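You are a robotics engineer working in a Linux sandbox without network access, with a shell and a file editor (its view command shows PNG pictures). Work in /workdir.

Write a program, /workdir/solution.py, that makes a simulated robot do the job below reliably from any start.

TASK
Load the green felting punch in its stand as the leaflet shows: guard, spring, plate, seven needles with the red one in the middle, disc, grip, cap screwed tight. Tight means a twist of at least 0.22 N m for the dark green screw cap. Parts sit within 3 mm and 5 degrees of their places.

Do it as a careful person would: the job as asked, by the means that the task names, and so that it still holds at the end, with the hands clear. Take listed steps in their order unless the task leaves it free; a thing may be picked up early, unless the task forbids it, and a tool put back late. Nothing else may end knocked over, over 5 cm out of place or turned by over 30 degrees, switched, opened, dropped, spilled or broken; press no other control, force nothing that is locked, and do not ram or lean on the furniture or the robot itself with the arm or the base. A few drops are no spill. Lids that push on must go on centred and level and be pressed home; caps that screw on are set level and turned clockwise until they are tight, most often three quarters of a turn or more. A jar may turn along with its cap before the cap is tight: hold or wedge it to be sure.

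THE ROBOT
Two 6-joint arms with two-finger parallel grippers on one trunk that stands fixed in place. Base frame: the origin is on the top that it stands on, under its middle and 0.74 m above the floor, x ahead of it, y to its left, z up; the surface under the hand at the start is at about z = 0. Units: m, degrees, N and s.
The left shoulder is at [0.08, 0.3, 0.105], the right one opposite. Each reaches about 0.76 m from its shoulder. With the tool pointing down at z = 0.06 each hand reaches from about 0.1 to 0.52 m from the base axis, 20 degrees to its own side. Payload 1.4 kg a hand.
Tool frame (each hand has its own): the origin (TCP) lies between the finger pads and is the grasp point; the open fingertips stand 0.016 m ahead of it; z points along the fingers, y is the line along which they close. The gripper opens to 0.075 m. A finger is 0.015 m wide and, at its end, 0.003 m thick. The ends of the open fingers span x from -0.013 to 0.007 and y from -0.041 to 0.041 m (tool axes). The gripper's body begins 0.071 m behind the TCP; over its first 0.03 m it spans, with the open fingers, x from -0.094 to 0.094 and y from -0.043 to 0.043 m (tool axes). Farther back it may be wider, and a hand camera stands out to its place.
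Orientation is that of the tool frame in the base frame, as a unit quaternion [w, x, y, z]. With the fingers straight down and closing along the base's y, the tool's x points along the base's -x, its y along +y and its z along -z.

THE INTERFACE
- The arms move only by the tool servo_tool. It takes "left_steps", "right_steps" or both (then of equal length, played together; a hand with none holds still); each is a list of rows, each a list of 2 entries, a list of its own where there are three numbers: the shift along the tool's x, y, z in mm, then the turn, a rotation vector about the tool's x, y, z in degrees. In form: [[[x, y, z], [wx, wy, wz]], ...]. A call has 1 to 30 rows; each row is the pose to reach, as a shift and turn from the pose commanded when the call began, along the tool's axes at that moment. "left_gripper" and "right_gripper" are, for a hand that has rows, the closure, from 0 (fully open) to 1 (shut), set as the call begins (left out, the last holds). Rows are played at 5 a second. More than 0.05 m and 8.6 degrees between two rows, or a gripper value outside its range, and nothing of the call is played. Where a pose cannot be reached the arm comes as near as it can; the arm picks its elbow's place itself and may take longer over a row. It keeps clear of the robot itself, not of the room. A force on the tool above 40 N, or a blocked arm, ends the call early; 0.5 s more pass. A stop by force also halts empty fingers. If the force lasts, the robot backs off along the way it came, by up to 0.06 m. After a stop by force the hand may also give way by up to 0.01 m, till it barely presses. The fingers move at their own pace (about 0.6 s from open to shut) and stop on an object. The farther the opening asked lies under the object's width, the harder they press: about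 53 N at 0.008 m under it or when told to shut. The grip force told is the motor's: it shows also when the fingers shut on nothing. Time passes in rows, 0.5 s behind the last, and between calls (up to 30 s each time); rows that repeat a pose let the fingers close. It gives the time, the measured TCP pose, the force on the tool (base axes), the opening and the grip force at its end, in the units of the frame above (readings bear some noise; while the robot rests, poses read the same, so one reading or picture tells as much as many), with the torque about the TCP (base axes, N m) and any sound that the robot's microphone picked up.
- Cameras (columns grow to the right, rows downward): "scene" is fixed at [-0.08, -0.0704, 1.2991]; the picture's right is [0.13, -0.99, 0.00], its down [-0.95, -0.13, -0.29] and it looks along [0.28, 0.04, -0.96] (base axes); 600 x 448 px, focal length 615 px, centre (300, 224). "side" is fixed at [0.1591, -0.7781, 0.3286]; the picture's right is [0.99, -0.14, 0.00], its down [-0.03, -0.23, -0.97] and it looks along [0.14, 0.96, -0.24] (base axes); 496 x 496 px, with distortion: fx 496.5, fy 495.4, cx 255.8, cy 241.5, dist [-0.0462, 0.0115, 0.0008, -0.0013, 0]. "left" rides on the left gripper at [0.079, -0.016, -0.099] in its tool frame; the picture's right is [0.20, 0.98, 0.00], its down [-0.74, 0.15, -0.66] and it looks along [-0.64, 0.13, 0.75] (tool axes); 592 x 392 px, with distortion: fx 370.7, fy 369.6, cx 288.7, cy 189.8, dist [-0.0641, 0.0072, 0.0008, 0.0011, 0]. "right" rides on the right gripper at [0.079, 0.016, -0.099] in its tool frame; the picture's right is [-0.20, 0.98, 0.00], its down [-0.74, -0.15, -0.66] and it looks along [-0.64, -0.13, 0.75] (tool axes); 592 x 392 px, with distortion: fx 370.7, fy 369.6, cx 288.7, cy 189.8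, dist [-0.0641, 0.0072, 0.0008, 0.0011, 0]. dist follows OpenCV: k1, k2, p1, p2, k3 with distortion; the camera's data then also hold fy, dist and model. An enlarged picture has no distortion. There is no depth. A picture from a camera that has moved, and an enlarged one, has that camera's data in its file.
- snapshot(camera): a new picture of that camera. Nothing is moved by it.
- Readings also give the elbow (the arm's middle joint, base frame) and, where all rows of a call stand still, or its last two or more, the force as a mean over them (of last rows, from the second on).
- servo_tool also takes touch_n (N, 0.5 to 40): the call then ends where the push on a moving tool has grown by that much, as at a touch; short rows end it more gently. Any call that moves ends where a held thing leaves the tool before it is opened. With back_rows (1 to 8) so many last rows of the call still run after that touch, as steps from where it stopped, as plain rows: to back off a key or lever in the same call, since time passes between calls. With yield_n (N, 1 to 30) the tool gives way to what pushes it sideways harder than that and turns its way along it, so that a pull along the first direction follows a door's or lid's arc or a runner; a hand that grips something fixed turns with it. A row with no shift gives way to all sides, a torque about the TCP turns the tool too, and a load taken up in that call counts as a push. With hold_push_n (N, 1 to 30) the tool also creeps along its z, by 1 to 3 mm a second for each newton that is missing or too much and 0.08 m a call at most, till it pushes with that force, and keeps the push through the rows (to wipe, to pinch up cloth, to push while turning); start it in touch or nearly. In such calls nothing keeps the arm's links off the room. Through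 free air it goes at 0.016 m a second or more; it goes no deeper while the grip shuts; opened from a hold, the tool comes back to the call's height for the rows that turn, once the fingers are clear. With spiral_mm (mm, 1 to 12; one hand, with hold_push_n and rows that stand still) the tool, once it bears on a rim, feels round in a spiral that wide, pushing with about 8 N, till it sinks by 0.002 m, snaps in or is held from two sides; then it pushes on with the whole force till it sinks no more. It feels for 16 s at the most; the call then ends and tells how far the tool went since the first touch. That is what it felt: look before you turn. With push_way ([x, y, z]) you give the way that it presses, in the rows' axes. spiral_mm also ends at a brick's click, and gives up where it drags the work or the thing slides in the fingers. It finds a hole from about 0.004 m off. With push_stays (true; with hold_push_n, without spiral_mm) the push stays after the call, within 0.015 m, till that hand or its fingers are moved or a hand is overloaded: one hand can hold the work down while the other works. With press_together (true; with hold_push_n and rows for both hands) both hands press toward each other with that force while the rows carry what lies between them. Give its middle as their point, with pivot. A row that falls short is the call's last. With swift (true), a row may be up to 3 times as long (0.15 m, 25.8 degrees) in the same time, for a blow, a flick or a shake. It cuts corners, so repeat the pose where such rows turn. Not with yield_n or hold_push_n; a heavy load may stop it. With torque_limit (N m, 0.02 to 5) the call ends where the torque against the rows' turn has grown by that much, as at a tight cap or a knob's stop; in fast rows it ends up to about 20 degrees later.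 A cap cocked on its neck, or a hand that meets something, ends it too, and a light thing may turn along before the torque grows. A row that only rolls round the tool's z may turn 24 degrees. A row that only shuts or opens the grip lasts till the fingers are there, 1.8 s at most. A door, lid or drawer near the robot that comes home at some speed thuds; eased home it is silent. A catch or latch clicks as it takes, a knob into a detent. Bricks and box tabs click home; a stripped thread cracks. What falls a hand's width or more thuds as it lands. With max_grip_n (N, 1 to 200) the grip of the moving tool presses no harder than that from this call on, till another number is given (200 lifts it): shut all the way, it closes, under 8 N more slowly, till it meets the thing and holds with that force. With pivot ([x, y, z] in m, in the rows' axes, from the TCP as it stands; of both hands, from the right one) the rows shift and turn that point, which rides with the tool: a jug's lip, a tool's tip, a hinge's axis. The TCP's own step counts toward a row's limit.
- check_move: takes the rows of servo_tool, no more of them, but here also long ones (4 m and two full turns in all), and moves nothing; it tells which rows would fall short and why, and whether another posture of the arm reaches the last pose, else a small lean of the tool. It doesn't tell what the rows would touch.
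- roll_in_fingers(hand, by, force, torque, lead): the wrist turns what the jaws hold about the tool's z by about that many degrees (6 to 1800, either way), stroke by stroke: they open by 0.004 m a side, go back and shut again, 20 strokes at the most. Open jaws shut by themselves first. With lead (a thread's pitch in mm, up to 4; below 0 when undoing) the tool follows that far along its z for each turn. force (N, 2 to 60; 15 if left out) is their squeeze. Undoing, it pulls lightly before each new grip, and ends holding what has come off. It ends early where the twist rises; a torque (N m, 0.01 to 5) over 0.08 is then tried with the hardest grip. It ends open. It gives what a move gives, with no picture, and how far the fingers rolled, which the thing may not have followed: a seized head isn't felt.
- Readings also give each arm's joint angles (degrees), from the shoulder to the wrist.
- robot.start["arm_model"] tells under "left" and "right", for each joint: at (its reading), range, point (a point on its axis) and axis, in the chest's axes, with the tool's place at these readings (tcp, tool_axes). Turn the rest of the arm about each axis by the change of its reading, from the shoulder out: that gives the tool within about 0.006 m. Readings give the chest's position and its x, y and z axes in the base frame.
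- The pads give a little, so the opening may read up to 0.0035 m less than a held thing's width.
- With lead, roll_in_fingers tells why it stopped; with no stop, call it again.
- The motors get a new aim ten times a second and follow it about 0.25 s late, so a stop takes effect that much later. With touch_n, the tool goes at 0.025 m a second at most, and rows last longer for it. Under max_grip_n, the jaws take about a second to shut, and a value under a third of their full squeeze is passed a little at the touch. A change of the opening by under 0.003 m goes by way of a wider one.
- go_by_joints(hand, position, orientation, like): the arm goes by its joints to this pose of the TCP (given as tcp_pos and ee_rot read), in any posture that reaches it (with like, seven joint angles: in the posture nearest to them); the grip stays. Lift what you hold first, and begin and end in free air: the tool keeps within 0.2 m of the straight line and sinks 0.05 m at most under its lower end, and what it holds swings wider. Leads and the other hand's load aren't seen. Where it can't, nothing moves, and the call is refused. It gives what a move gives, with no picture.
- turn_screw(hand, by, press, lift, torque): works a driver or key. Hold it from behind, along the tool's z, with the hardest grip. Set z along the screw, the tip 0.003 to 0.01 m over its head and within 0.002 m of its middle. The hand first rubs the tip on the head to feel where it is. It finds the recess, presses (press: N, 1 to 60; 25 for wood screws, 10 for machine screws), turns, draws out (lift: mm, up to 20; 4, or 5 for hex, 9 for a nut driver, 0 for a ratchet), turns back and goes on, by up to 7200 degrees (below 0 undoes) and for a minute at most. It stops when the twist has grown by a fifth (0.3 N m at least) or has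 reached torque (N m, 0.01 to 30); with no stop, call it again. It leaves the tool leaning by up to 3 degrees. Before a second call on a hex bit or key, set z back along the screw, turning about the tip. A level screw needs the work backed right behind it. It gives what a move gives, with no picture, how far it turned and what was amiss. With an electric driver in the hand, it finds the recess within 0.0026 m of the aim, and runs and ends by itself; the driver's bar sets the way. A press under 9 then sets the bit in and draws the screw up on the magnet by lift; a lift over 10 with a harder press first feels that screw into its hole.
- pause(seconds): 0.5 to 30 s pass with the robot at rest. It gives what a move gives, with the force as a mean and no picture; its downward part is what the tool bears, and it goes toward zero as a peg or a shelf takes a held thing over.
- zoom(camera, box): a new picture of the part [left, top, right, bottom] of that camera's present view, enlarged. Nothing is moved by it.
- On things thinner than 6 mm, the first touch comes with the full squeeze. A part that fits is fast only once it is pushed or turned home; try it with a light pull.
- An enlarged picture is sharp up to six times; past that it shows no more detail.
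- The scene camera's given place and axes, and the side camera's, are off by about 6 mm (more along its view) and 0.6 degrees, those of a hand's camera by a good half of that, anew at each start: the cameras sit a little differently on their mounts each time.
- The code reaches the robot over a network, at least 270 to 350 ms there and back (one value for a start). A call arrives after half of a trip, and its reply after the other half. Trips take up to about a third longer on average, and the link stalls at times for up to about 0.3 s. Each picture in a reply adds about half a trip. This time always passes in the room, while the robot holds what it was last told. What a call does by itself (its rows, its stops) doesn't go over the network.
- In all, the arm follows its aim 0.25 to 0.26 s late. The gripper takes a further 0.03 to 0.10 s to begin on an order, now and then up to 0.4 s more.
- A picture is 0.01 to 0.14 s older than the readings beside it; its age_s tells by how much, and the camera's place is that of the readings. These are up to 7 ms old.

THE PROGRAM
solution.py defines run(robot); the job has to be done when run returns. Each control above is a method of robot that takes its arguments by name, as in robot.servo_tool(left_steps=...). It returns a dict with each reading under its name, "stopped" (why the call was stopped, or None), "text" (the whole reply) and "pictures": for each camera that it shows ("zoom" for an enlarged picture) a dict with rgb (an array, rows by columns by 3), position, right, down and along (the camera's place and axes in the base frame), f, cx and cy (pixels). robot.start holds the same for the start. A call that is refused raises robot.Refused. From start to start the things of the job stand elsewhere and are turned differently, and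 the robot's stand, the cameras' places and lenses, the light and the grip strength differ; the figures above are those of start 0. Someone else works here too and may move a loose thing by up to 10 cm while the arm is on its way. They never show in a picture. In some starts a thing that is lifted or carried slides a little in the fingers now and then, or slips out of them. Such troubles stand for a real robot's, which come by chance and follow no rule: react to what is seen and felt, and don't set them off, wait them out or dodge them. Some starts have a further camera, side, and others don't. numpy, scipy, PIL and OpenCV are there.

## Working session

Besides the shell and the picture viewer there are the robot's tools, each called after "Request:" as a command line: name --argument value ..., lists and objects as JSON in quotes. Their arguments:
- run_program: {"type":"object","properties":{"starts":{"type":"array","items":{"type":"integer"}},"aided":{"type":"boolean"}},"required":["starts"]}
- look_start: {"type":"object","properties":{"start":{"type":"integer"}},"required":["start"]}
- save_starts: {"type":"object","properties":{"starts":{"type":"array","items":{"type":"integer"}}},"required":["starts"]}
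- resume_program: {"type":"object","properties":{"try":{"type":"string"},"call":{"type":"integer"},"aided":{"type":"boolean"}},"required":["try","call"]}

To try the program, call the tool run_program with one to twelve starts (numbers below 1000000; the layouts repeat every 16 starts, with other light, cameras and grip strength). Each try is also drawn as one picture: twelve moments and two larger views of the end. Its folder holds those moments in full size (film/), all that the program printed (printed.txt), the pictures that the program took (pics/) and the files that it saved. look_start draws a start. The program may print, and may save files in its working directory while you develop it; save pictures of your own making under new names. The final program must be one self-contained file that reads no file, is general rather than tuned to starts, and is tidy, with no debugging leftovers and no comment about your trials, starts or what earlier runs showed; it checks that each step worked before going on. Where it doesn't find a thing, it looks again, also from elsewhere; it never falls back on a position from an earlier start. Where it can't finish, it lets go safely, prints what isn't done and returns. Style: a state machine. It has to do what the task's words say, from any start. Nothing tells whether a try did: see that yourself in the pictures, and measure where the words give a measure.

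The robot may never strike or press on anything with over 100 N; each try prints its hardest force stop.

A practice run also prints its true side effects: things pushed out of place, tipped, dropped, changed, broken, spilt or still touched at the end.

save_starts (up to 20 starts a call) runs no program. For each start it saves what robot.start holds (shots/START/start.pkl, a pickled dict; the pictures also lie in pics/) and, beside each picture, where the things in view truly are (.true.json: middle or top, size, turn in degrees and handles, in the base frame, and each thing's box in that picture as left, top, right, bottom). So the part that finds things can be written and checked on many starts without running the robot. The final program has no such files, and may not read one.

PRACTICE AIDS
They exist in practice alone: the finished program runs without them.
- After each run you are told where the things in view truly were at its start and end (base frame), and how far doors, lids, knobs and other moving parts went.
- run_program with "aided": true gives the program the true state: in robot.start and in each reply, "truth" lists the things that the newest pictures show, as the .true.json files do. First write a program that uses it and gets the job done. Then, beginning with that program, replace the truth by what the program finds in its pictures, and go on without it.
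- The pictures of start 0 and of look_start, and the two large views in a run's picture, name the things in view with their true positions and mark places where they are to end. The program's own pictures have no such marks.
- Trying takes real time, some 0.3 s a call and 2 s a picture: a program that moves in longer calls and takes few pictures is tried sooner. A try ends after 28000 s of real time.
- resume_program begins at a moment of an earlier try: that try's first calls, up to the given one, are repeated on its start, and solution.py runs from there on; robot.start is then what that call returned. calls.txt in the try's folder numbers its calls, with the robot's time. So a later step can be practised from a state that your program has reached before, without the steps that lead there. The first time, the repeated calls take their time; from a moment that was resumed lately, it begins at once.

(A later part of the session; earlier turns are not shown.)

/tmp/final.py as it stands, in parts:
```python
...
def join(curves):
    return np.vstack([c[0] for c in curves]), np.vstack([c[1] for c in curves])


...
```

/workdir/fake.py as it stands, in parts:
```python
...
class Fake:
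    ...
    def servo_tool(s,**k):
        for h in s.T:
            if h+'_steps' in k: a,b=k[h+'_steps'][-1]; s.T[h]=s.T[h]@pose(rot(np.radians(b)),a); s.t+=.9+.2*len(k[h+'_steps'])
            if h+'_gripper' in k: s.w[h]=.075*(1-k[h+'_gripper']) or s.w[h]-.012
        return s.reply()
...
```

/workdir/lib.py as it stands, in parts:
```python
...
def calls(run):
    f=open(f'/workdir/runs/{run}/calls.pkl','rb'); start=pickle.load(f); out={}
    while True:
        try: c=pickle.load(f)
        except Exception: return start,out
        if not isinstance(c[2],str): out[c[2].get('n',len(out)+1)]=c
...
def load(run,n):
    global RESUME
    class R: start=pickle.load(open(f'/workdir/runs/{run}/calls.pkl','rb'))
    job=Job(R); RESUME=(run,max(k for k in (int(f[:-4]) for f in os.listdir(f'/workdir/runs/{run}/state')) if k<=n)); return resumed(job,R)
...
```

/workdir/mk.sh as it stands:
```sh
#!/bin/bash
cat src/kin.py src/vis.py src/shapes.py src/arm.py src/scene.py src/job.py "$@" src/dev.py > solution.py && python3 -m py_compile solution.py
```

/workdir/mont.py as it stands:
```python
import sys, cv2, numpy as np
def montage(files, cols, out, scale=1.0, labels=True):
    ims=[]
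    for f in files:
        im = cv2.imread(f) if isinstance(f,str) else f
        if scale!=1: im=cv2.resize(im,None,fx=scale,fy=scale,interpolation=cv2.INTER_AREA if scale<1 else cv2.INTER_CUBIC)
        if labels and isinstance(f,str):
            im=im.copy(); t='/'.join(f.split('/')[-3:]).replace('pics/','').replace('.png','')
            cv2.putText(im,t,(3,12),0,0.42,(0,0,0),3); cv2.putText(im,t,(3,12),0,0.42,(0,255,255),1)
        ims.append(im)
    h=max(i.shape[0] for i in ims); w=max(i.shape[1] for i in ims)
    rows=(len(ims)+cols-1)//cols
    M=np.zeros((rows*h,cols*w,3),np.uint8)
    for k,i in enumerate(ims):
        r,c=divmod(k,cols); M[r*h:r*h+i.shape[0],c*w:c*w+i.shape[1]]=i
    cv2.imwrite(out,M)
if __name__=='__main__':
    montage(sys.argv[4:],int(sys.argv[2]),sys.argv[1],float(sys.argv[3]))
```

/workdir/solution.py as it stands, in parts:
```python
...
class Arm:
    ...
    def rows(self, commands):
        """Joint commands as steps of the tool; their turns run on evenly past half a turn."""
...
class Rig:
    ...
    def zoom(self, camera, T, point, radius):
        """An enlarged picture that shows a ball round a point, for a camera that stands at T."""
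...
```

```bash
cd /workdir && cat > t.py <<'E'
from lib import *
pre=[]
for d in sorted(glob.glob('runs/0*')):
    run=d[5:]
    if not os.path.exists(d+'/calls.pkl') or run[:3] in ('012','014','017','018','019','024','025','027','038'): continue
    try: s,C=calls(run)
    except Exception: continue
    out=[]
    for n in sorted(C):
        name,k,r=C[n]
        for side in ('left','right'):
            g=k.get(side+'_gripper')
            if g is not None and g>.95 and r[side+'_gripper_width']<.006:
                if run[:3]=='039':
                    if g<1: pre.append((run[9:],side[0],round(r[side+'_gripper_width']*1000,1),r[side+'_grasp_force']))
                elif g<1 or k.get('max_grip_n')!=25: out.append(f"{n}:{g:.3f}/{k.get('max_grip_n')}/{len(k[side+'_steps'])}r>{r[side+'_gripper_width']*1000:.1f},{r[side+'_grasp_force']:.0f}")
    if out: print(run,' '.join(out[:70]))
for p in sorted({x[0] for x in pre}): print(p,' '.join(f'{s}{w},{f:.0f}' for r,s,w,f in pre if r==p))
E
python3 t.py
```

```text
015_start32 70:0.980/200.0/2r>1.7,0
015_start33 70:0.980/200.0/2r>2.3,0
015_start34 70:1.000/200.0/2r>0.0,40
015_start35 70:0.967/200.0/2r>3.2,0
020_start35 86:0.953/200.0/2r>4.3,0 88:0.960/200.0/2r>2.6,0 90:0.967/200.0/2r>2.9,0 92:0.971/200.0/2r>1.7,0 94:0.973/200.0/2r>2.9,0 96:0.976/200.0/2r>1.7,0 98:0.979/200.0/2r>0.6,0 100:0.980/200.0/2r>0.6,0 102:0.981/200.0/2r>0.0,39 104:0.983/200.0/2r>0.0,41 106:0.960/4/2r>2.0,0 108:0.976/4/2r>2.0,0 110:1.000/4/2r>0.0,31 161:1.000/200.0/2r>0.9,54
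021_start33 87:0.980/25.0/2r>4.3,0 90:0.980/25.0/2r>1.6,4 93:0.980/25.0/2r>2.0,0 96:0.980/25.0/2r>2.3,0 102:0.980/25.0/2r>2.3,0 105:0.980/25.0/2r>5.9,0 108:0.980/25.0/2r>2.3,0 111:0.980/25.0/2r>2.0,1 114:0.980/25.0/2r>2.3,0 117:0.980/25.0/2r>5.1,0 120:0.980/25.0/2r>1.2,58 136:0.980/25.0/2r>3.5,0 139:0.980/25.0/2r>2.3,1 142:0.980/25.0/2r>4.3,0 145:0.980/25.0/2r>2.3,0 148:0.980/25.0/2r>4.7,0 151:0.980/25.0/2r>1.6,9 154:0.980/25.0/2r>2.3,0 157:0.980/25.0/2r>5.1,0 160:0.980/25.0/2r>0.8,58 163:0.980/25.0/2r>2.0,1 166:0.980/25.0/2r>3.9,0 169:0.980/25.0/2r>0.8,56 185:0.980/25.0/2r>3.9,0 188:0.980/25.0/2r>2.3,0 191:0.980/25.0/2r>4.3,0 194:0.980/25.0/2r>4.7,0 197:0.980/25.0/2r>0.8,58 200:0.980/25.0/2r>1.2,58 203:0.980/25.0/2r>2.0,2 206:0.980/25.0/2r>1.2,55 209:0.980/25.0/2r>4.3,0 212:0.980/25.0/2r>3.5,0 215:0.980/25.0/2r>4.3,0 218:0.980/25.0/2r>5.5,0 221:0.980/25.0/2r>5.9,0 224:0.980/25.0/2r>4.7,0 244:0.980/25.0/2r>2.0,1 247:0.980/25.0/2r>3.9,0 250:0.980/25.0/2r>1.6,6 253:0.980/25.0/2r>2.0,1 256:0.980/25.0/2r>2.0,1 259:0.980/25.0/2r>3.5,0 262:0.980/25.0/2r>1.6,25 265:0.980/25.0/2r>2.7,0 268:0.980/25.0/2r>2.7,0 271:0.980/25.0/2r>0.8,58 287:0.980/25.0/2r>2.7,0 290:0.980/25.0/2r>2.0,1 293:0.980/25.0/2r>3.5,0 296:0.980/25.0/2r>3.9,0 299:0.980/25.0/2r>5.1,0 302:0.980/25.0/2r>5.1,0 308:0.980/25.0/2r>5.1,0 311:0.980/25.0/2r>0.8,58 314:0.980/25.0/2r>3.9,0 317:0.980/25.0/2r>4.7,0 320:0.980/25.0/2r>4.7,0 323:0.980/25.0/2r>5.1,0 326:0.980/25.0/2r>2.0,2 342:0.980/25.0/2r>5.5,0 345:0.980/25.0/2r>3.9,0 348:0.980/25.0/2r>1.6,19 351:0.980/25.0/2r>5.1,0 354:0.980/25.0/2r>3.9,0 357:0.980/25.0/2r>2.7,1 360:0.980/25.0/2r>2.0,2 363:0.980/25.0/2r>2.3,0 366:0.980/25.0/2r>4.7,0 369:0.980/25.0/2r>3.9,0
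021_start35 84:0.980/25.0/2r>0.9,54 87:0.980/25.0/2r>5.5,0 93:0.980/25.0/2r>1.7,26 99:0.980/25.0/2r>5.2,0 102:0.980/25.0/2r>2.0,2 105:0.980/25.0/2r>1.4,53 108:0.980/25.0/2r>4.1,0 114:0.980/25.0/2r>4.9,0 117:0.980/25.0/2r>0.9,54 133:0.980/25.0/2r>3.5,0 136:0.980/25.0/2r>2.3,0 139:0.980/25.0/2r>1.7,3 142:0.980/25.0/2r>1.7,5 145:0.980/25.0/2r>0.9,54 148:0.980/25.0/2r>4.6,0 151:0.980/25.0/2r>2.0,2 154:0.980/25.0/2r>2.3,0 157:0.980/25.0/2r>1.4,4 160:0.980/25.0/2r>1.7,5 176:0.980/25.0/2r>4.3,0 179:0.980/25.0/2r>2.0,0 182:0.980/25.0/2r>0.9,51 185:0.980/25.0/2r>4.6,0 188:0.980/25.0/2r>0.9,54 191:0.980/25.0/2r>2.0,1 194:0.980/25.0/2r>2.0,1 197:0.980/25.0/2r>4.9,0 200:0.980/25.0/2r>4.6,0 203:0.980/25.0/2r>0.9,52 220:0.980/25.0/2r>0.9,54 223:0.980/25.0/2r>3.8,0 226:0.980/25.0/2r>4.1,0 232:0.980/25.0/2r>2.3,0 235:0.980/25.0/2r>5.8,0 241:0.980/25.0/2r>2.6,0 244:0.980/25.0/2r>4.1,0 247:0.980/25.0/2r>4.9,0 253:0.980/25.0/2r>1.7,4 269:0.980/25.0/2r>4.6,0 272:0.980/25.0/2r>4.6,0 275:0.980/25.0/2r>1.7,5 278:0.980/25.0/2r>2.0,1 281:0.980/25.0/2r>3.8,0 284:0.980/25.0/2r>4.9,0 287:0.980/25.0/2r>4.9,0 290:0.980/25.0/2r>4.1,0 293:0.980/25.0/2r>4.3,0 296:0.980/25.0/2r>3.8,0 299:0.980/25.0/2r>4.9,0 302:0.980/25.0/2r>2.3,0 305:0.980/25.0/2r>4.9,6 325:0.980/25.0/2r>2.3,0 328:0.980/25.0/2r>4.6,0 331:0.980/25.0/2r>4.9,0 334:0.980/25.0/2r>4.9,0 337:0.980/25.0/2r>4.1,0 340:0.980/25.0/2r>4.6,0 343:0.980/25.0/2r>4.1,0 346:0.980/25.0/2r>2.0,1 349:0.980/25.0/2r>3.8,0 352:0.980/25.0/2r>1.7,2 368:0.980/25.0/2r>2.3,0 374:0.980/25.0/2r>3.8,0 377:0.980/25.0/2r>4.9,0 380:0.980/25.0/2r>1.2,53 383:0.980/25.0/2r>4.9,0 386:0.980/25.0/2r>4.9,0 389:0.980/25.0/2r>4.9,0 392:0.980/25.0/2r>0.9,48 395:0.980/25.0/2r>0.9,49
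021_start37 90:0.980/25.0/2r>2.0,1 93:0.980/25.0/2r>3.9,0 96:0.980/25.0/2r>3.9,22 99:0.980/25.0/2r>3.5,51 102:0.980/25.0/2r>3.5,51 105:0.980/25.0/2r>3.5,51 108:0.980/25.0/2r>3.5,51 111:0.980/25.0/2r>3.5,48 114:0.980/25.0/2r>3.9,22 117:0.980/25.0/2r>4.3,22 136:0.980/25.0/2r>3.5,0 139:0.980/25.0/2r>5.1,0 142:0.980/25.0/2r>4.3,0 145:0.980/25.0/2r>4.3,0 148:0.980/25.0/2r>1.2,50 151:0.980/25.0/2r>5.1,2 154:0.980/25.0/2r>5.1,0 157:0.980/25.0/2r>4.7,0 160:0.980/25.0/2r>5.9,3 163:0.980/25.0/2r>1.2,51 179:0.980/25.0/2r>4.7,0 182:0.980/25.0/2r>5.5,0 185:0.980/25.0/2r>3.5,0 188:0.980/25.0/2r>2.3,2 191:0.980/25.0/2r>1.6,5 194:0.980/25.0/2r>2.0,5 197:0.980/25.0/2r>2.0,1 200:0.980/25.0/2r>1.2,48 203:0.980/25.0/2r>3.9,0 222:0.980/25.0/2r>3.9,0 225:0.980/25.0/2r>1.6,3 228:0.980/25.0/2r>3.5,0 231:0.980/25.0/2r>3.9,0 234:0.980/25.0/2r>2.0,1 237:0.980/25.0/2r>1.2,48 240:0.980/25.0/2r>4.7,0 243:0.980/25.0/2r>2.0,0 246:0.980/25.0/2r>3.5,1 249:0.980/25.0/2r>4.7,0 252:0.980/25.0/2r>0.8,51 268:0.980/25.0/2r>3.9,0 271:0.980/25.0/2r>5.1,0 274:0.980/25.0/2r>4.7,0 280:0.980/25.0/2r>2.0,1 283:0.980/25.0/2r>5.5,0 286:0.980/25.0/2r>0.8,51 295:0.980/25.0/2r>3.5,0 298:0.980/25.0/2r>1.6,12 314:0.980/25.0/2r>2.0,1 317:0.980/25.0/2r>2.0,0 323:0.980/25.0/2r>1.6,4 326:0.980/25.0/2r>2.3,0 329:0.980/25.0/2r>5.5,0 332:0.980/25.0/2r>2.3,0 335:0.980/25.0/2r>4.7,0 338:0.980/25.0/2r>1.6,12 341:0.980/25.0/2r>2.0,1 344:0.980/25.0/2r>1.2,50 360:0.980/25.0/2r>1.6,4 363:0.980/25.0/2r>4.7,0 366:0.980/25.0/2r>4.7,0 369:0.980/25.0/2r>5.5,0 372:0.980/25.0/2r>1.6,2 375:0.980/25.0/2r>4.7,0 378:0.980/25.0/2r>1.6,1 381:0.980/25.0/2r>0.8,50 384:0.980/25.0/2r>5.1,0 387:0.980/25.0/2r>1.6,6
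021_start39 87:0.980/25.0/2r>2.0,0 90:0.980/25.0/2r>4.4,0 93:0.980/25.0/2r>4.4,0 96:0.980/25.0/2r>5.1,0 99:0.980/25.0/2r>1.7,2 102:0.980/25.0/2r>2.0,1 105:0.980/25.0/2r>1.7,6 108:0.980/25.0/2r>4.8,0 111:0.980/25.0/2r>4.8,0 114:0.980/25.0/2r>4.8,0 120:0.980/25.0/2r>1.7,6 136:0.980/25.0/2r>3.4,0 142:0.980/25.0/2r>3.7,0 148:0.980/25.0/2r>2.7,0 151:0.980/25.0/2r>1.7,4 154:0.980/25.0/2r>1.0,58 157:0.980/25.0/2r>4.4,0 160:0.980/25.0/2r>4.4,0 163:0.980/25.0/2r>1.7,1 166:0.980/25.0/2r>4.8,0 169:0.980/25.0/2r>4.8,0 172:0.980/25.0/2r>2.0,0 175:0.980/25.0/2r>1.0,54 191:0.980/25.0/2r>5.4,0 194:0.980/25.0/2r>5.8,0 197:0.980/25.0/2r>4.8,0 200:0.980/25.0/2r>2.4,0 203:0.980/25.0/2r>1.7,12 206:0.980/25.0/2r>1.0,53 209:0.980/25.0/2r>1.4,5 212:0.980/25.0/2r>1.4,6 215:0.980/25.0/2r>1.7,7 218:0.980/25.0/2r>2.7,0 221:0.980/25.0/2r>2.0,1 224:0.980/25.0/2r>2.4,0 227:0.980/25.0/2r>4.1,0 246:0.980/25.0/2r>2.4,0 249:0.980/25.0/2r>4.8,0 252:0.980/25.0/2r>5.8,0 255:0.980/25.0/2r>4.8,0 258:0.980/25.0/2r>1.0,57 261:0.980/25.0/2r>1.7,4 264:0.980/25.0/2r>2.0,0 267:0.980/25.0/2r>4.4,0 270:0.980/25.0/2r>4.8,0 273:0.980/25.0/2r>4.8,0 276:0.980/25.0/2r>4.8,0 279:0.980/25.0/2r>3.7,0 282:0.980/25.0/2r>1.4,13 298:0.980/25.0/2r>3.4,0 301:0.980/25.0/2r>4.8,0 304:0.980/25.0/2r>1.4,5 307:0.980/25.0/2r>1.7,48 310:0.980/25.0/2r>4.8,0 313:0.980/25.0/2r>4.4,0 316:0.980/25.0/2r>2.4,0 319:0.980/25.0/2r>4.4,0 322:0.980/25.0/2r>4.8,0 325:0.980/25.0/2r>2.0,0 328:0.980/25.0/2r>4.4,0 331:0.980/25.0/2r>4.8,0 334:0.980/25.0/2r>1.0,25 350:0.980/25.0/2r>3.7,0 353:0.980/25.0/2r>4.8,0 356:0.980/25.0/2r>2.0,1 360:0.980/25.0/2r>2.0,0 363:0.980/25.0/2r>3.7,1 366:0.980/25.0/2r>2.0,0 370:0.980/25.0/2r>2.4,0 374:0.980/25.0/2r>4.4,0
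021_start43 91:0.980/25.0/2r>1.3,4 94:0.980/25.0/2r>1.0,30 97:0.980/25.0/2r>1.7,14 100:0.980/25.0/2r>5.6,0 103:0.980/25.0/2r>2.6,0 106:0.980/25.0/2r>2.6,0 109:0.980/25.0/2r>2.3,0 124:0.980/25.0/2r>5.6,1 127:0.980/25.0/2r>1.7,6 143:0.980/25.0/2r>1.0,51 146:0.980/25.0/2r>3.3,0 152:0.980/25.0/2r>1.0,52 155:0.980/25.0/2r>5.6,0 161:0.980/25.0/2r>2.3,1 164:0.980/25.0/2r>1.7,6 167:0.980/25.0/2r>1.0,52 170:0.980/25.0/2r>5.9,0 192:0.980/25.0/2r>4.0,0 198:0.980/25.0/2r>4.0,0 201:0.980/25.0/2r>1.7,44 204:0.980/25.0/2r>5.0,0 207:0.980/25.0/2r>2.0,2 210:0.980/25.0/2r>1.7,7 213:0.980/25.0/2r>5.0,0 216:0.980/25.0/2r>5.0,0 219:0.980/25.0/2r>1.7,4 235:0.980/25.0/2r>4.0,0 238:0.980/25.0/2r>1.0,52 241:0.980/25.0/2r>4.0,0 244:0.980/25.0/2r>2.0,1 247:0.980/25.0/2r>5.3,0 250:0.980/25.0/2r>3.0,0 253:0.980/25.0/2r>1.0,52 256:0.980/25.0/2r>4.6,0 259:0.980/25.0/2r>4.0,0 262:0.980/25.0/2r>1.0,52 278:0.980/25.0/2r>4.0,0 281:0.980/25.0/2r>1.3,19 284:0.980/25.0/2r>3.3,0 287:0.980/25.0/2r>4.6,0 293:0.980/25.0/2r>1.3,3 296:0.980/25.0/2r>2.3,0 299:0.980/25.0/2r>5.0,0 302:0.980/25.0/2r>4.6,0 321:0.980/25.0/2r>4.3,0 324:0.980/25.0/2r>5.3,0 327:0.980/25.0/2r>2.3,0 330:0.980/25.0/2r>4.6,0 333:0.980/25.0/2r>5.0,0 336:0.980/25.0/2r>1.7,5 339:0.980/25.0/2r>2.0,0 342:0.980/25.0/2r>2.0,1 345:0.980/25.0/2r>2.3,0 349:0.980/25.0/2r>1.7,33 365:0.980/25.0/2r>1.7,11 371:0.980/25.0/2r>5.9,0 374:0.980/25.0/2r>5.0,0 377:0.980/25.0/2r>5.3,0 380:0.980/25.0/2r>2.0,1 383:0.980/25.0/2r>4.0,0 389:0.980/25.0/2r>1.0,18 395:0.980/25.0/2r>5.3,0 398:0.980/25.0/2r>2.6,0 401:0.980/25.0/2r>3.6,0 404:0.980/25.0/2r>5.0,0
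021_start45 89:0.980/25.0/2r>5.0,0 92:0.980/25.0/2r>1.1,60 95:0.980/25.0/2r>1.9,1 98:0.980/25.0/2r>5.3,0 101:0.980/25.0/2r>1.9,1 104:0.980/25.0/2r>3.8,0 107:0.980/25.0/2r>2.1,0 110:0.980/25.0/2r>4.2,0 116:0.980/25.0/2r>5.0,0 119:0.980/25.0/2r>2.1,1 122:0.980/25.0/2r>1.7,3 141:0.980/25.0/2r>5.0,0 144:0.980/25.0/2r>2.3,0 150:0.980/25.0/2r>2.9,0 153:0.980/25.0/2r>1.1,57 156:0.980/25.0/2r>5.3,2 159:0.980/25.0/2r>5.0,0 162:0.980/25.0/2r>5.3,0 165:0.980/25.0/2r>0.8,60 181:0.980/25.0/2r>5.5,0 184:0.980/25.0/2r>2.1,0 187:0.980/25.0/2r>4.0,0 190:0.980/25.0/2r>1.1,43 193:0.980/25.0/2r>2.7,0 196:0.980/25.0/2r>1.9,1 199:0.980/25.0/2r>4.2,0 202:0.980/25.0/2r>4.6,0 208:0.980/25.0/2r>2.5,0 211:0.980/25.0/2r>2.3,0 214:0.980/25.0/2r>5.0,0 220:0.980/25.0/2r>5.0,0 237:0.980/25.0/2r>5.5,0 240:0.980/25.0/2r>2.1,0 243:0.980/25.0/2r>4.0,0 246:0.980/25.0/2r>2.3,0 249:0.980/25.0/2r>4.6,0 255:0.980/25.0/2r>1.9,4 258:0.980/25.0/2r>4.8,0 261:0.980/25.0/2r>5.5,0 264:0.980/25.0/2r>2.1,0 267:0.980/25.0/2r>4.4,0 270:0.980/25.0/2r>4.2,0 273:0.980/25.0/2r>2.1,1 276:0.980/25.0/2r>4.0,0 293:0.980/25.0/2r>4.0,0 299:0.980/25.0/2r>4.2,0 302:0.980/25.0/2r>4.6,0 305:0.980/25.0/2r>4.8,0 308:0.980/25.0/2r>2.1,0 311:0.980/25.0/2r>5.5,0 314:0.980/25.0/2r>5.3,0 317:0.980/25.0/2r>4.2,0 320:0.980/25.0/2r>1.5,6 336:0.980/25.0/2r>0.8,60 339:0.980/25.0/2r>2.1,0 342:0.980/25.0/2r>4.4,0 345:0.980/25.0/2r>4.0,0 348:0.980/25.0/2r>4.0,0 351:0.980/25.0/2r>4.8,0 357:0.980/25.0/2r>4.4,0 360:0.980/25.0/2r>1.3,59 363:0.980/25.0/2r>4.2,0 366:0.980/25.0/2r>2.7,0 369:0.980/25.0/2r>0.8,60 385:0.980/25.0/2r>5.7,0 388:0.980/25.0/2r>4.4,0 391:0.980/25.0/2r>5.0,0 394:0.980/25.0/2r>5.5,0 397:0.980/25.0/2r>5.0,0 400:0.980/25.0/2r>2.5,0
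023_start33 130:1.000/4/2r>0.8,58 132:1.000/4/2r>0.8,58 134:1.000/4/2r>1.6,8 136:1.000/4/2r>0.8,57 138:1.000/4/2r>0.8,58 140:1.000/4/2r>1.6,38 144:1.000/4/2r>1.2,57 146:1.000/4/2r>2.0,7 148:1.000/4/2r>1.2,35 150:1.000/4/2r>1.6,6 152:1.000/4/2r>0.8,58 154:1.000/4/2r>0.8,58 159:1.000/4/2r>1.2,53 253:1.000/200/2r>0.8,58 255:1.000/200/2r>0.8,58 257:1.000/200/2r>0.8,57 259:1.000/200/2r>0.8,58 261:1.000/200/2r>0.8,58 263:1.000/200/2r>0.8,58 267:1.000/200/2r>0.8,58 269:1.000/200/2r>0.8,58 271:1.000/200/2r>0.8,58 273:1.000/200/2r>0.8,58 275:1.000/200/2r>0.8,58 277:1.000/200/2r>0.8,58 281:1.000/200/2r>0.8,58 294:1.000/4/2r>0.8,58 296:1.000/4/2r>0.8,58 298:1.000/4/2r>0.8,58 300:1.000/4/2r>1.2,14 302:1.000/4/2r>0.8,58 304:1.000/4/2r>0.8,58 307:1.000/4/2r>1.2,25 309:1.000/4/2r>0.8,58 311:1.000/4/2r>0.8,58 313:1.000/4/2r>0.8,58 315:1.000/4/2r>0.8,58 317:1.000/4/2r>0.8,58 321:1.000/4/2r>0.8,35
023_start34 90:1.000/4/2r>0.7,53 92:1.000/4/2r>1.1,53 94:1.000/4/2r>1.1,53 96:1.000/4/2r>1.1,54 98:1.000/4/2r>1.1,53 100:1.000/4/2r>1.1,53 105:1.000/4/2r>1.8,8 107:1.000/4/2r>0.7,53 109:1.000/4/2r>0.7,53 111:1.000/4/2r>1.4,10 113:1.000/4/2r>0.7,54 115:1.000/4/2r>0.7,53 119:1.000/4/2r>1.4,52 223:1.000/200/2r>0.7,53 225:1.000/200/2r>0.7,54 227:1.000/200/2r>0.7,54 229:1.000/200/2r>0.7,53 231:1.000/200/2r>0.7,53 233:1.000/200/2r>0.7,53 236:1.000/200/2r>0.7,53 238:1.000/200/2r>0.7,53 240:1.000/200/2r>0.7,53 242:1.000/200/2r>0.7,54 244:1.000/200/2r>0.7,53 246:1.000/200/2r>0.7,53 250:1.000/200/2r>0.7,53 263:1.000/4/2r>0.7,50 265:1.000/4/2r>0.7,53 267:1.000/4/2r>0.7,53 269:1.000/4/2r>0.7,54 271:1.000/4/2r>0.7,53 273:1.000/4/2r>0.7,53 276:1.000/4/2r>0.7,35 278:1.000/4/2r>0.7,54 280:1.000/4/2r>0.7,53 282:1.000/4/2r>0.7,54 284:1.000/4/2r>0.7,53 286:1.000/4/2r>0.7,53 290:1.000/4/2r>1.4,12
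023_start35 173:1.000/200/2r>0.9,54 175:1.000/200/2r>0.9,54 177:1.000/200/2r>0.9,54 179:1.000/200/2r>0.9,54 181:1.000/200/2r>0.9,54 183:1.000/200/2r>0.9,54 187:1.000/200/2r>0.9,54 189:1.000/200/2r>0.9,54 191:1.000/200/2r>0.9,54 193:1.000/200/2r>0.9,54 195:1.000/200/2r>0.9,54 197:1.000/200/2r>0.9,54 203:1.000/200/2r>0.9,54 217:1.000/4/2r>0.9,53 219:1.000/4/2r>0.9,54 221:1.000/4/2r>0.9,53 223:1.000/4/2r>0.9,54 225:1.000/4/2r>0.9,37 227:1.000/4/2r>1.4,11 230:1.000/4/2r>1.2,44 232:1.000/4/2r>1.2,12 234:1.000/4/2r>0.9,45 236:1.000/4/2r>0.9,38 238:1.000/4/2r>0.9,54 240:1.000/4/2r>0.9,54 244:1.000/4/2r>0.9,54 340:1.000/4/2r>0.9,48 342:1.000/4/2r>0.9,54 344:1.000/4/2r>0.9,54 346:1.000/4/2r>0.9,54 348:1.000/4/2r>0.9,54 350:1.000/4/2r>0.9,54 354:1.000/4/2r>1.2,49 356:1.000/4/2r>0.9,54 358:1.000/4/2r>0.9,54 360:1.000/4/2r>0.9,54 362:1.000/4/2r>1.2,50 364:1.000/4/2r>0.9,54 369:1.000/4/2r>1.4,25
023_start37 135:1.000/200/2r>0.8,51 137:1.000/200/2r>1.2,51 139:1.000/200/2r>1.2,51 141:1.000/200/2r>1.2,51 143:1.000/200/2r>1.2,51 145:1.000/200/2r>1.2,51 149:1.000/200/2r>0.8,51 151:1.000/200/2r>0.8,51 153:1.000/200/2r>0.8,51 155:1.000/200/2r>0.8,51 157:1.000/200/2r>0.8,51 159:1.000/200/2r>0.8,51 163:1.000/200/2r>0.8,51 180:1.000/4/2r>0.8,48 182:1.000/4/2r>0.8,51 184:1.000/4/2r>0.8,52 186:1.000/4/2r>0.8,51 188:1.000/4/2r>0.8,51 190:1.000/4/2r>0.8,50 194:1.000/4/2r>1.2,12 196:1.000/4/2r>1.2,51 198:1.000/4/2r>1.2,50 200:1.000/4/2r>0.8,51 202:1.000/4/2r>0.8,51 204:1.000/4/2r>0.8,50 209:1.000/4/2r>0.8,51 305:1.000/4/2r>0.8,51 307:1.000/4/2r>0.8,51 309:1.000/4/2r>0.8,51 311:1.000/4/2r>0.8,51 313:1.000/4/2r>0.8,47 315:1.000/4/2r>1.2,30 318:1.000/4/2r>1.6,9 320:1.000/4/2r>1.6,24 322:1.000/4/2r>1.2,51 324:1.000/4/2r>1.2,51 326:1.000/4/2r>1.2,30 328:1.000/4/2r>2.0,5 332:1.000/4/2r>1.2,51
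023_start38 87:1.000/200/2r>0.9,60 89:1.000/200/2r>0.9,60 91:1.000/200/2r>0.9,60 93:1.000/200/2r>0.9,60 95:1.000/200/2r>0.9,60 97:1.000/200/2r>0.9,60 100:1.000/200/2r>0.9,60 102:1.000/200/2r>0.9,60 104:1.000/200/2r>0.9,60 106:1.000/200/2r>0.9,60 108:1.000/200/2r>0.9,60 110:1.000/200/2r>0.9,60 114:1.000/200/2r>0.9,60 127:1.000/4/2r>0.6,59 129:1.000/4/2r>0.9,36 131:1.000/4/2r>0.6,60 133:1.000/4/2r>0.6,60 135:1.000/4/2r>0.6,60 137:1.000/4/2r>0.6,60 140:1.000/4/2r>0.9,59 142:1.000/4/2r>0.6,60 144:1.000/4/2r>0.9,59 146:1.000/4/2r>0.6,59 148:1.000/4/2r>0.6,61 150:1.000/4/2r>0.6,60 157:1.000/4/2r>1.2,14 252:1.000/4/2r>1.2,37 254:1.000/4/2r>1.7,9 256:1.000/4/2r>0.9,60 258:1.000/4/2r>0.9,60 260:1.000/4/2r>0.9,60 262:1.000/4/2r>0.9,60 265:1.000/4/2r>1.2,58 267:1.000/4/2r>0.9,36 269:1.000/4/2r>0.9,60 271:1.000/4/2r>0.9,61 273:1.000/4/2r>0.9,60 275:1.000/4/2r>0.9,60 280:1.000/4/2r>0.9,54
023_start40 88:1.000/4/2r>0.9,38 90:1.000/4/2r>0.8,51 92:1.000/4/2r>1.3,11 94:1.000/4/2r>0.8,51 96:1.000/4/2r>0.8,51 98:1.000/4/2r>0.8,51 101:1.000/4/2r>1.1,33 103:1.000/4/2r>1.7,6 105:1.000/4/2r>0.9,51 107:1.000/4/2r>1.6,7 109:1.000/4/2r>1.0,51 111:1.000/4/2r>0.9,51 117:1.000/4/2r>1.5,8 215:1.000/4/2r>0.9,51 217:1.000/4/2r>1.2,50 219:1.000/4/2r>0.9,51 221:1.000/4/2r>0.9,51 223:1.000/4/2r>1.3,50 225:1.000/4/2r>0.9,51 229:1.000/4/2r>1.0,47 231:1.000/4/2r>4.7,7 233:1.000/4/2r>4.7,8 235:1.000/4/2r>4.6,8 237:1.000/4/2r>4.6,8 239:1.000/4/2r>4.6,8 245:1.000/4/2r>4.4,8 347:1.000/200/2r>1.1,51 349:1.000/200/2r>1.1,51 351:1.000/200/2r>1.1,51 353:1.000/200/2r>1.1,51 355:1.000/200/2r>1.1,51 357:1.000/200/2r>1.1,51 360:1.000/200/2r>1.0,51 362:1.000/200/2r>1.0,51 364:1.000/200/2r>1.0,51 366:1.000/200/2r>1.0,51 368:1.000/200/2r>1.0,51 370:1.000/200/2r>1.0,50 375:1.000/200/2r>1.0,51
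023_start44 175:1.000/4/2r>1.0,53 177:1.000/4/2r>1.0,53 179:1.000/4/2r>1.0,53 181:1.000/4/2r>1.0,53 183:1.000/4/2r>1.0,54 185:1.000/4/2r>1.0,53 188:1.000/4/2r>1.5,26 190:1.000/4/2r>1.5,10 192:1.000/4/2r>1.0,53 194:1.000/4/2r>1.0,46 196:1.000/4/2r>1.0,53 198:1.000/4/2r>1.0,53 202:1.000/4/2r>1.0,52 298:1.000/200/2r>1.0,53 300:1.000/200/2r>1.0,54 302:1.000/200/2r>1.0,53 304:1.000/200/2r>1.0,53 306:1.000/200/2r>1.0,53 308:1.000/200/2r>1.0,53 311:1.000/200/2r>1.0,53 313:1.000/200/2r>1.0,52 315:1.000/200/2r>1.0,53 317:1.000/200/2r>1.0,53 319:1.000/200/2r>1.0,53 321:1.000/200/2r>1.0,53 325:1.000/200/2r>1.0,53 338:1.000/4/2r>0.8,49 340:1.000/4/2r>0.8,52 342:1.000/4/2r>0.8,53 344:1.000/4/2r>1.0,52 346:1.000/4/2r>0.8,53 348:1.000/4/2r>0.8,53 351:1.000/4/2r>0.8,53 353:1.000/4/2r>1.0,42 355:1.000/4/2r>0.8,53 357:1.000/4/2r>0.8,53 359:1.000/4/2r>0.8,52 361:1.000/4/2r>0.8,53 367:1.000/4/2r>1.3,11
023_start45 134:1.000/4/2r>0.8,60 136:1.000/4/2r>0.8,60 138:1.000/4/2r>1.5,59 140:1.000/4/2r>0.8,60 142:1.000/4/2r>0.8,60 144:1.000/4/2r>0.8,59 150:1.000/4/2r>1.3,34 152:1.000/4/2r>1.7,6 154:1.000/4/2r>0.8,60 156:1.000/4/2r>1.1,60 158:1.000/4/2r>1.5,25 160:1.000/4/2r>1.1,60 164:1.000/4/2r>1.3,59 265:1.000/200/2r>0.8,60 267:1.000/200/2r>0.8,60 269:1.000/200/2r>0.8,60 271:1.000/200/2r>0.8,60 273:1.000/200/2r>0.8,60 275:1.000/200/2r>0.8,60 278:1.000/200/2r>0.8,59 280:1.000/200/2r>0.8,60 282:1.000/200/2r>0.8,60 284:1.000/200/2r>0.8,60 286:1.000/200/2r>0.8,60 288:1.000/200/2r>0.8,60 292:1.000/200/2r>0.8,60 306:1.000/4/2r>0.6,58 308:1.000/4/2r>0.6,60 310:1.000/4/2r>0.6,60 312:1.000/4/2r>0.6,60 314:1.000/4/2r>0.6,60 316:1.000/4/2r>0.6,60 320:1.000/4/2r>0.6,60 322:1.000/4/2r>0.6,60 324:1.000/4/2r>0.8,42 326:1.000/4/2r>0.6,60 328:1.000/4/2r>0.6,60 330:1.000/4/2r>0.8,54 334:1.000/4/2r>1.3,14
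023_start50 90:1.000/4/2r>0.9,53 92:1.000/4/2r>1.5,10 94:1.000/4/2r>0.9,54 96:1.000/4/2r>1.5,10 98:1.000/4/2r>0.9,53 100:1.000/4/2r>0.9,53 104:1.000/4/2r>1.5,52 106:1.000/4/2r>0.9,49 108:1.000/4/2r>0.9,53 110:1.000/4/2r>1.2,52 112:1.000/4/2r>0.9,52 114:1.000/4/2r>0.9,53 118:1.000/4/2r>1.5,10 222:1.000/200/2r>0.9,53 224:1.000/200/2r>0.9,53 226:1.000/200/2r>0.9,52 228:1.000/200/2r>0.9,53 230:1.000/200/2r>0.9,53 232:1.000/200/2r>0.9,54 235:1.000/200/2r>0.9,53 237:1.000/200/2r>0.9,53 239:1.000/200/2r>0.9,53 241:1.000/200/2r>0.9,53 243:1.000/200/2r>0.9,53 245:1.000/200/2r>0.9,53 249:1.000/200/2r>0.9,53 263:1.000/4/2r>0.9,50 265:1.000/4/2r>0.9,53 267:1.000/4/2r>0.9,53 269:1.000/4/2r>0.9,53 271:1.000/4/2r>0.9,54 273:1.000/4/2r>0.9,53 277:1.000/4/2r>1.2,47 279:1.000/4/2r>0.9,53 281:1.000/4/2r>0.9,36 283:1.000/4/2r>0.9,41 285:1.000/4/2r>0.9,53 287:1.000/4/2r>0.9,53 292:1.000/4/2r>0.9,52
028_start95 410:1.000/200.0/2r>0.0,39
029_start95 412:1.000/200.0/2r>0.0,39
030_start95 411:1.000/200.0/2r>0.0,39
031_start95 409:1.000/200/2r>0.6,56 428:1.000/200/2r>0.6,56 448:1.000/200/2r>1.1,56 468:1.000/200/2r>1.1,56 489:1.000/200/2r>0.6,56 508:1.000/200/2r>0.6,56 528:1.000/200/2r>1.1,56 548:1.000/200/2r>1.1,56
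032_start95 409:1.000/200/2r>0.8,56 439:1.000/200/2r>0.8,56 469:1.000/200/2r>0.8,56 499:1.000/200/2r>0.8,56 529:1.000/200/2r>0.8,56
100 l2.7,0 r2.7,0 r3.7,0 r2.7,1 r3.7,0 r2.2,0 r3.0,3 r3.4,0
101 r3.1,0 l3.4,0 r3.7,0 l3.7,0 l3.4,0 l3.4,0 l3.7,0 l2.0,0
103 r2.2,0 l2.2,0 l3.7,0 l3.4,0 l3.7,0 l3.7,0 l3.7,0 l3.7,0
104 r1.8,0 l2.1,0 l3.7,0 l3.9,0 l3.7,0 l3.9,0 l3.9,0 l3.9,0
105 l2.3,0 l2.5,0 l3.5,0 l3.5,1 r3.7,8 r3.2,1 l3.9,0 r3.5,0
106 l2.0,0 l2.0,0 r3.1,0 r3.7,0 r3.3,0 l3.1,0 l3.3,0 l3.5,0 l3.7,0
107 r1.7,0 l2.2,0 l3.1,3 l2.9,2 l3.6,0 l3.4,0 l3.4,0 l3.8,0 l3.6,0 l3.8,0 l3.8,0
93 l2.6,0 l3.0,0 l3.6,0 l3.3,0 l3.3,0 l3.3,0 l2.3,0 l2.0,0
96 l2.7,0 l2.7,0 r2.3,0 l2.3,0 l2.3,0 l3.4,0 l3.4,0 l3.8,0
97 l3.2,0 l2.3,1 l3.2,0 l3.2,0 l3.5,0 l2.3,0 l2.6,0 l3.5,0
98 l3.0,0 l2.6,0 r2.6,0 r3.0,0 l2.6,0 l2.2,0 l3.3,0 l2.2,0
99 l1.4,0 l3.1,0 l2.2,0 l3.4,0 l3.4,0 l2.0,0 l3.6,0 l3.9,0
```

```bash
cd /workdir && cat > exp/probe.py <<'E'

def run(robot):
    f=open(f'/workdir/runs/{RUN}/calls.pkl','rb'); pickle.load(f); C={}
    while len(C)<N+6:
        c=pickle.load(f)
        if not isinstance(c[2],str): C[c[2]['n']]=c
    side=min(('left','right'),key=lambda s:robot.start[s+'_gripper_width']); ims=[]
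    def look(tag):
        r=robot.zoom(camera=side,box=BOX); im=np.ascontiguousarray(r['pictures']['zoom']['rgb'][::-1,::-1,::-1][:,190:410]); cv2.putText(im,tag,(3,14),0,.5,(0,0,255)); ims.append(im)
    def do(k,tag):
        r=robot.servo_tool(**k); look(f"{tag} {r[side+'_gripper_width']*1000:.1f} {r[side+'_grasp_force']}")
    look('start'); STEPS(do,C,side)
    cv2.imwrite('x.jpg',np.hstack(ims))
E
./mk.sh && cat exp/probe.py >> solution.py; cat >> solution.py <<'E'
RUN,N,BOX='039_start107',198,[240,62,354,138]
def STEPS(do,C,side):
    k=C[199][1]; rows=k[side+'_steps']
    do({side+'_steps':rows[:1]},'lift1')
E
```

```text
(no output)
```

Request:
resume_program --try "039_start107" --call 198

```text
start 107: the program ran to its end; ended at 290 s after 3 calls; force stops 0; side effects: gp needle0 is still touched; picture: runs/042_start107/film.png
truly, at the start (base frame, m): clear guard tube middle [0.1, -0.047, 0.018], turned -145.0 degrees; guard spring middle [0.225, 0.115, 0.012], turned -113.0 degrees; white needle plate middle [0.196, 0.28, 0.013], turned 77.0 degrees; black pressure disc middle [0.308, -0.24, 0.007], turned -166.0 degrees; orange grip ring middle [0.35, -0.139, 0.01], turned 70.0 degrees; dark green screw cap middle [0.146, -0.22, 0.022], turned 93.0 degrees; folded teal t-shirt middle [0.293, -0.424, 0.03], turned -89.0 degrees; folded teal t-shirt middle [0.299, -0.419, 0.01], turned -91.0 degrees; beech needle rack middle [0.343, 0.118, 0.023], turned -77.0 degrees; mended teal t-shirt middle [0.549, -0.417, 0.033], its own corners (two of the hem, then the upper outer ends) [[0.451, -0.443, 0.002], [0.542, -0.455, 0.002], [0.622, -0.484, 0.003], [0.508, -0.348, 0.003]], the middle of its top edge [0.651, -0.383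, 0.009], 22% lying open; green punch barrel middle [0.265, -0.08, 0.07], turned -90.0 degrees; punch leaflet middle [0.561, 0.023, 0.133], turned -95.0 degrees
truly, at the end (base frame, m): white needle plate middle [0.265, -0.079, 0.093], turned 90.0 degrees; red topped needle middle [0.352, 0.089, 0.048], turned -21.0 degrees; yellow topped needle middle [0.358, 0.06, 0.048], turned 13.0 degrees; yellow topped needle middle [0.364, 0.03, 0.048], turned 13.0 degrees; yellow topped needle middle [0.331, 0.177, 0.048], turned 13.0 degrees; yellow topped needle middle [0.338, 0.148, 0.048], turned 13.0 degrees; yellow topped needle middle [0.345, 0.118, 0.048], turned 13.0 degrees; black pressure disc middle [0.308, -0.24, 0.007], turned -166.0 degrees; orange grip ring middle [0.35, -0.139, 0.01], turned 70.0 degrees; dark green screw cap middle [0.146, -0.22, 0.022], turned 93.0 degrees; beech needle rack middle [0.343, 0.117, 0.023], turned -77.0 degrees; green punch barrel middle [0.265, -0.08, 0.07], turned -90.0 degrees; punch leaflet middle [0.561, 0.023, 0.133], turned -95.0 degrees; folded teal t-shirt middle [0.293, -0.424, 0.03], turned -89.0 degrees; folded teal t-shirt middle [0.299, -0.419, 0.01], turned -91.0 degrees; mended teal t-shirt middle [0.549, -0.417, 0.033], its own corners (two of the hem, then the upper outer ends) [[0.451, -0.443, 0.002], [0.542, -0.455, 0.002], [0.622, -0.484, 0.003], [0.508, -0.348, 0.003]], the middle of its top edge [0.651, -0.383, 0.009], 22% lying open
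```

```bash
cd /workdir && ./mk.sh && cat exp/probe.py >> solution.py; cat >> solution.py <<'E'
RUN,N,BOX='039_start107',198,[240,62,354,138]
def STEPS(do,C,side):
    Z={side+'_steps':[[[0,0,0],[0,0,0]]]*2}
    do(C[198][1],'shut'); do({**Z,side+'_gripper':.85,'max_grip_n':200},'open'); do({**Z,side+'_gripper':1,'max_grip_n':200},'shut')
E
```

```text
(no output)
```

Request:
resume_program --try "039_start107" --call 197

```text
start 107: the program ran to its end; ended at 292 s after 7 calls; force stops 0; side effects: gp needle0 is still touched; picture: runs/043_start107/film.png
truly, at the start (base frame, m): clear guard tube middle [0.1, -0.047, 0.018], turned -145.0 degrees; guard spring middle [0.225, 0.115, 0.012], turned -113.0 degrees; white needle plate middle [0.196, 0.28, 0.013], turned 77.0 degrees; black pressure disc middle [0.308, -0.24, 0.007], turned -166.0 degrees; orange grip ring middle [0.35, -0.139, 0.01], turned 70.0 degrees; dark green screw cap middle [0.146, -0.22, 0.022], turned 93.0 degrees; folded teal t-shirt middle [0.293, -0.424, 0.03], turned -89.0 degrees; folded teal t-shirt middle [0.299, -0.419, 0.01], turned -91.0 degrees; beech needle rack middle [0.343, 0.118, 0.023], turned -77.0 degrees; mended teal t-shirt middle [0.549, -0.417, 0.033], its own corners (two of the hem, then the upper outer ends) [[0.451, -0.443, 0.002], [0.542, -0.455, 0.002], [0.622, -0.484, 0.003], [0.508, -0.348, 0.003]], the middle of its top edge [0.651, -0.383, 0.009], 22% lying open; green punch barrel middle [0.265, -0.08, 0.07], turned -90.0 degrees; punch leaflet middle [0.561, 0.023, 0.133], turned -95.0 degrees
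truly, at the end (base frame, m): white needle plate middle [0.265, -0.079, 0.093], turned 90.0 degrees; red topped needle middle [0.352, 0.089, 0.048], turned -20.0 degrees; yellow topped needle middle [0.358, 0.06, 0.047], turned 13.0 degrees; yellow topped needle middle [0.365, 0.03, 0.047], turned 13.0 degrees; yellow topped needle middle [0.332, 0.177, 0.047], turned 13.0 degrees; yellow topped needle middle [0.338, 0.147, 0.047], turned 13.0 degrees; yellow topped needle middle [0.345, 0.118, 0.047], turned 13.0 degrees; black pressure disc middle [0.308, -0.24, 0.007], turned -166.0 degrees; orange grip ring middle [0.35, -0.139, 0.01], turned 70.0 degrees; dark green screw cap middle [0.146, -0.22, 0.022], turned 93.0 degrees; beech needle rack middle [0.343, 0.117, 0.023], turned -77.0 degrees; green punch barrel middle [0.265, -0.08, 0.07], turned -90.0 degrees; punch leaflet middle [0.561, 0.023, 0.133], turned -95.0 degrees; folded teal t-shirt middle [0.293, -0.424, 0.03], turned -89.0 degrees; folded teal t-shirt middle [0.299, -0.419, 0.01], turned -91.0 degrees; mended teal t-shirt middle [0.549, -0.417, 0.033], its own corners (two of the hem, then the upper outer ends) [[0.451, -0.443, 0.002], [0.542, -0.455, 0.002], [0.622, -0.484, 0.003], [0.508, -0.348, 0.003]], the middle of its top edge [0.651, -0.383, 0.009], 22% lying open
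```

```bash
cd /workdir; python3 -c "
import cv2,numpy as np
cv2.imwrite('v/x.jpg',np.hstack([cv2.imread('runs/043_start107/x.jpg'),cv2.imread('runs/042_start107/x.jpg')]))"
```

```text
(no output)
```

View /workdir/v/x.jpg

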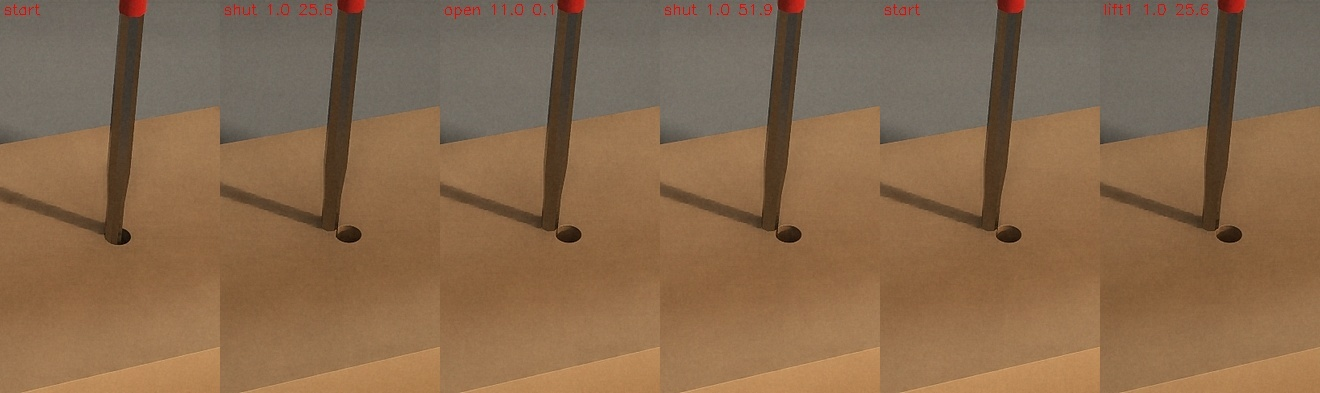

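```bash
cd /workdir && sed -i "s/\[:,190:410\])/[CROP])/; s/cv2.imwrite('x.jpg',np.hstack(ims))/ims+=[0*ims[0]]*(-len(ims)%13); cv2.imwrite('x.jpg',np.vstack([np.hstack(ims[i:i+13]) for i in range(0,len(ims),13)]))/; s/(3,14),0,.5/(1,12),0,.38/" exp/probe.py && ./mk.sh && cat exp/probe.py >> solution.py; cat >> solution.py <<'E'
RUN,N,BOX='039_start107',198,[240,62,354,138]; CROP=np.s_[150:280,265:355]
def STEPS(do,C,side):
    Z={side+'_steps':[[[0,0,0],[0,0,0]]]*2}
    do({**C[198][1],'max_grip_n':200},'s200')
    for op,f in [(.96,25)]*4+[(.96,200)]*2+[(.96,4)]*2+[(.85,25)]*2+[(.85,200)]*2:
        do({**Z,side+'_gripper':op,'max_grip_n':200},'o'); do({**Z,side+'_gripper':1,'max_grip_n':f},f's{f}')
E
```

```text
(no output)
```

Request:
resume_program --try "039_start107" --call 197

```text
start 107: the program ran to its end; ended at 332 s after 51 calls; force stops 0; side effects: gp needle0 is still touched; picture: runs/044_start107/film.png
truly, at the start (base frame, m): clear guard tube middle [0.1, -0.047, 0.018], turned -145.0 degrees; guard spring middle [0.225, 0.115, 0.012], turned -113.0 degrees; white needle plate middle [0.196, 0.28, 0.013], turned 77.0 degrees; black pressure disc middle [0.308, -0.24, 0.007], turned -166.0 degrees; orange grip ring middle [0.35, -0.139, 0.01], turned 70.0 degrees; dark green screw cap middle [0.146, -0.22, 0.022], turned 93.0 degrees; folded teal t-shirt middle [0.293, -0.424, 0.03], turned -89.0 degrees; folded teal t-shirt middle [0.299, -0.419, 0.01], turned -91.0 degrees; beech needle rack middle [0.343, 0.118, 0.023], turned -77.0 degrees; mended teal t-shirt middle [0.549, -0.417, 0.033], its own corners (two of the hem, then the upper outer ends) [[0.451, -0.443, 0.002], [0.542, -0.455, 0.002], [0.622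, -0.484, 0.003], [0.508, -0.348, 0.003]], the middle of its top edge [0.651, -0.383, 0.009], 22% lying open; green punch barrel middle [0.265, -0.08, 0.07], turned -90.0 degrees; punch leaflet middle [0.561, 0.023, 0.133], turned -95.0 degrees
truly, at the end (base frame, m): white needle plate middle [0.265, -0.079, 0.093], turned 90.0 degrees; red topped needle middle [0.352, 0.089, 0.048], turned -19.0 degrees; yellow topped needle middle [0.358, 0.059, 0.047], turned 13.0 degrees; yellow topped needle middle [0.365, 0.03, 0.048], turned 13.0 degrees; yellow topped needle middle [0.332, 0.176, 0.047], turned 13.0 degrees; yellow topped needle middle [0.338, 0.147, 0.047], turned 13.0 degrees; yellow topped needle middle [0.345, 0.118, 0.048], turned 13.0 degrees; black pressure disc middle [0.308, -0.24, 0.007], turned -166.0 degrees; orange grip ring middle [0.35, -0.139, 0.01], turned 70.0 degrees; dark green screw cap middle [0.146, -0.22, 0.022], turned 93.0 degrees; beech needle rack middle [0.343, 0.117, 0.023], turned -77.0 degrees; green punch barrel middle [0.265, -0.08, 0.07], turned -90.0 degrees; punch leaflet middle [0.561, 0.023, 0.133], turned -95.0 degrees; folded teal t-shirt middle [0.293, -0.424, 0.03], turned -89.0 degrees; folded teal t-shirt middle [0.299, -0.419, 0.01], turned -91.0 degrees; mended teal t-shirt middle [0.549, -0.417, 0.033], its own corners (two of the hem, then the upper outer ends) [[0.451, -0.443, 0.002], [0.542, -0.455, 0.002], [0.622, -0.484, 0.003], [0.508, -0.348, 0.003]], the middle of its top edge [0.651, -0.383, 0.009], 22% lying open
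```

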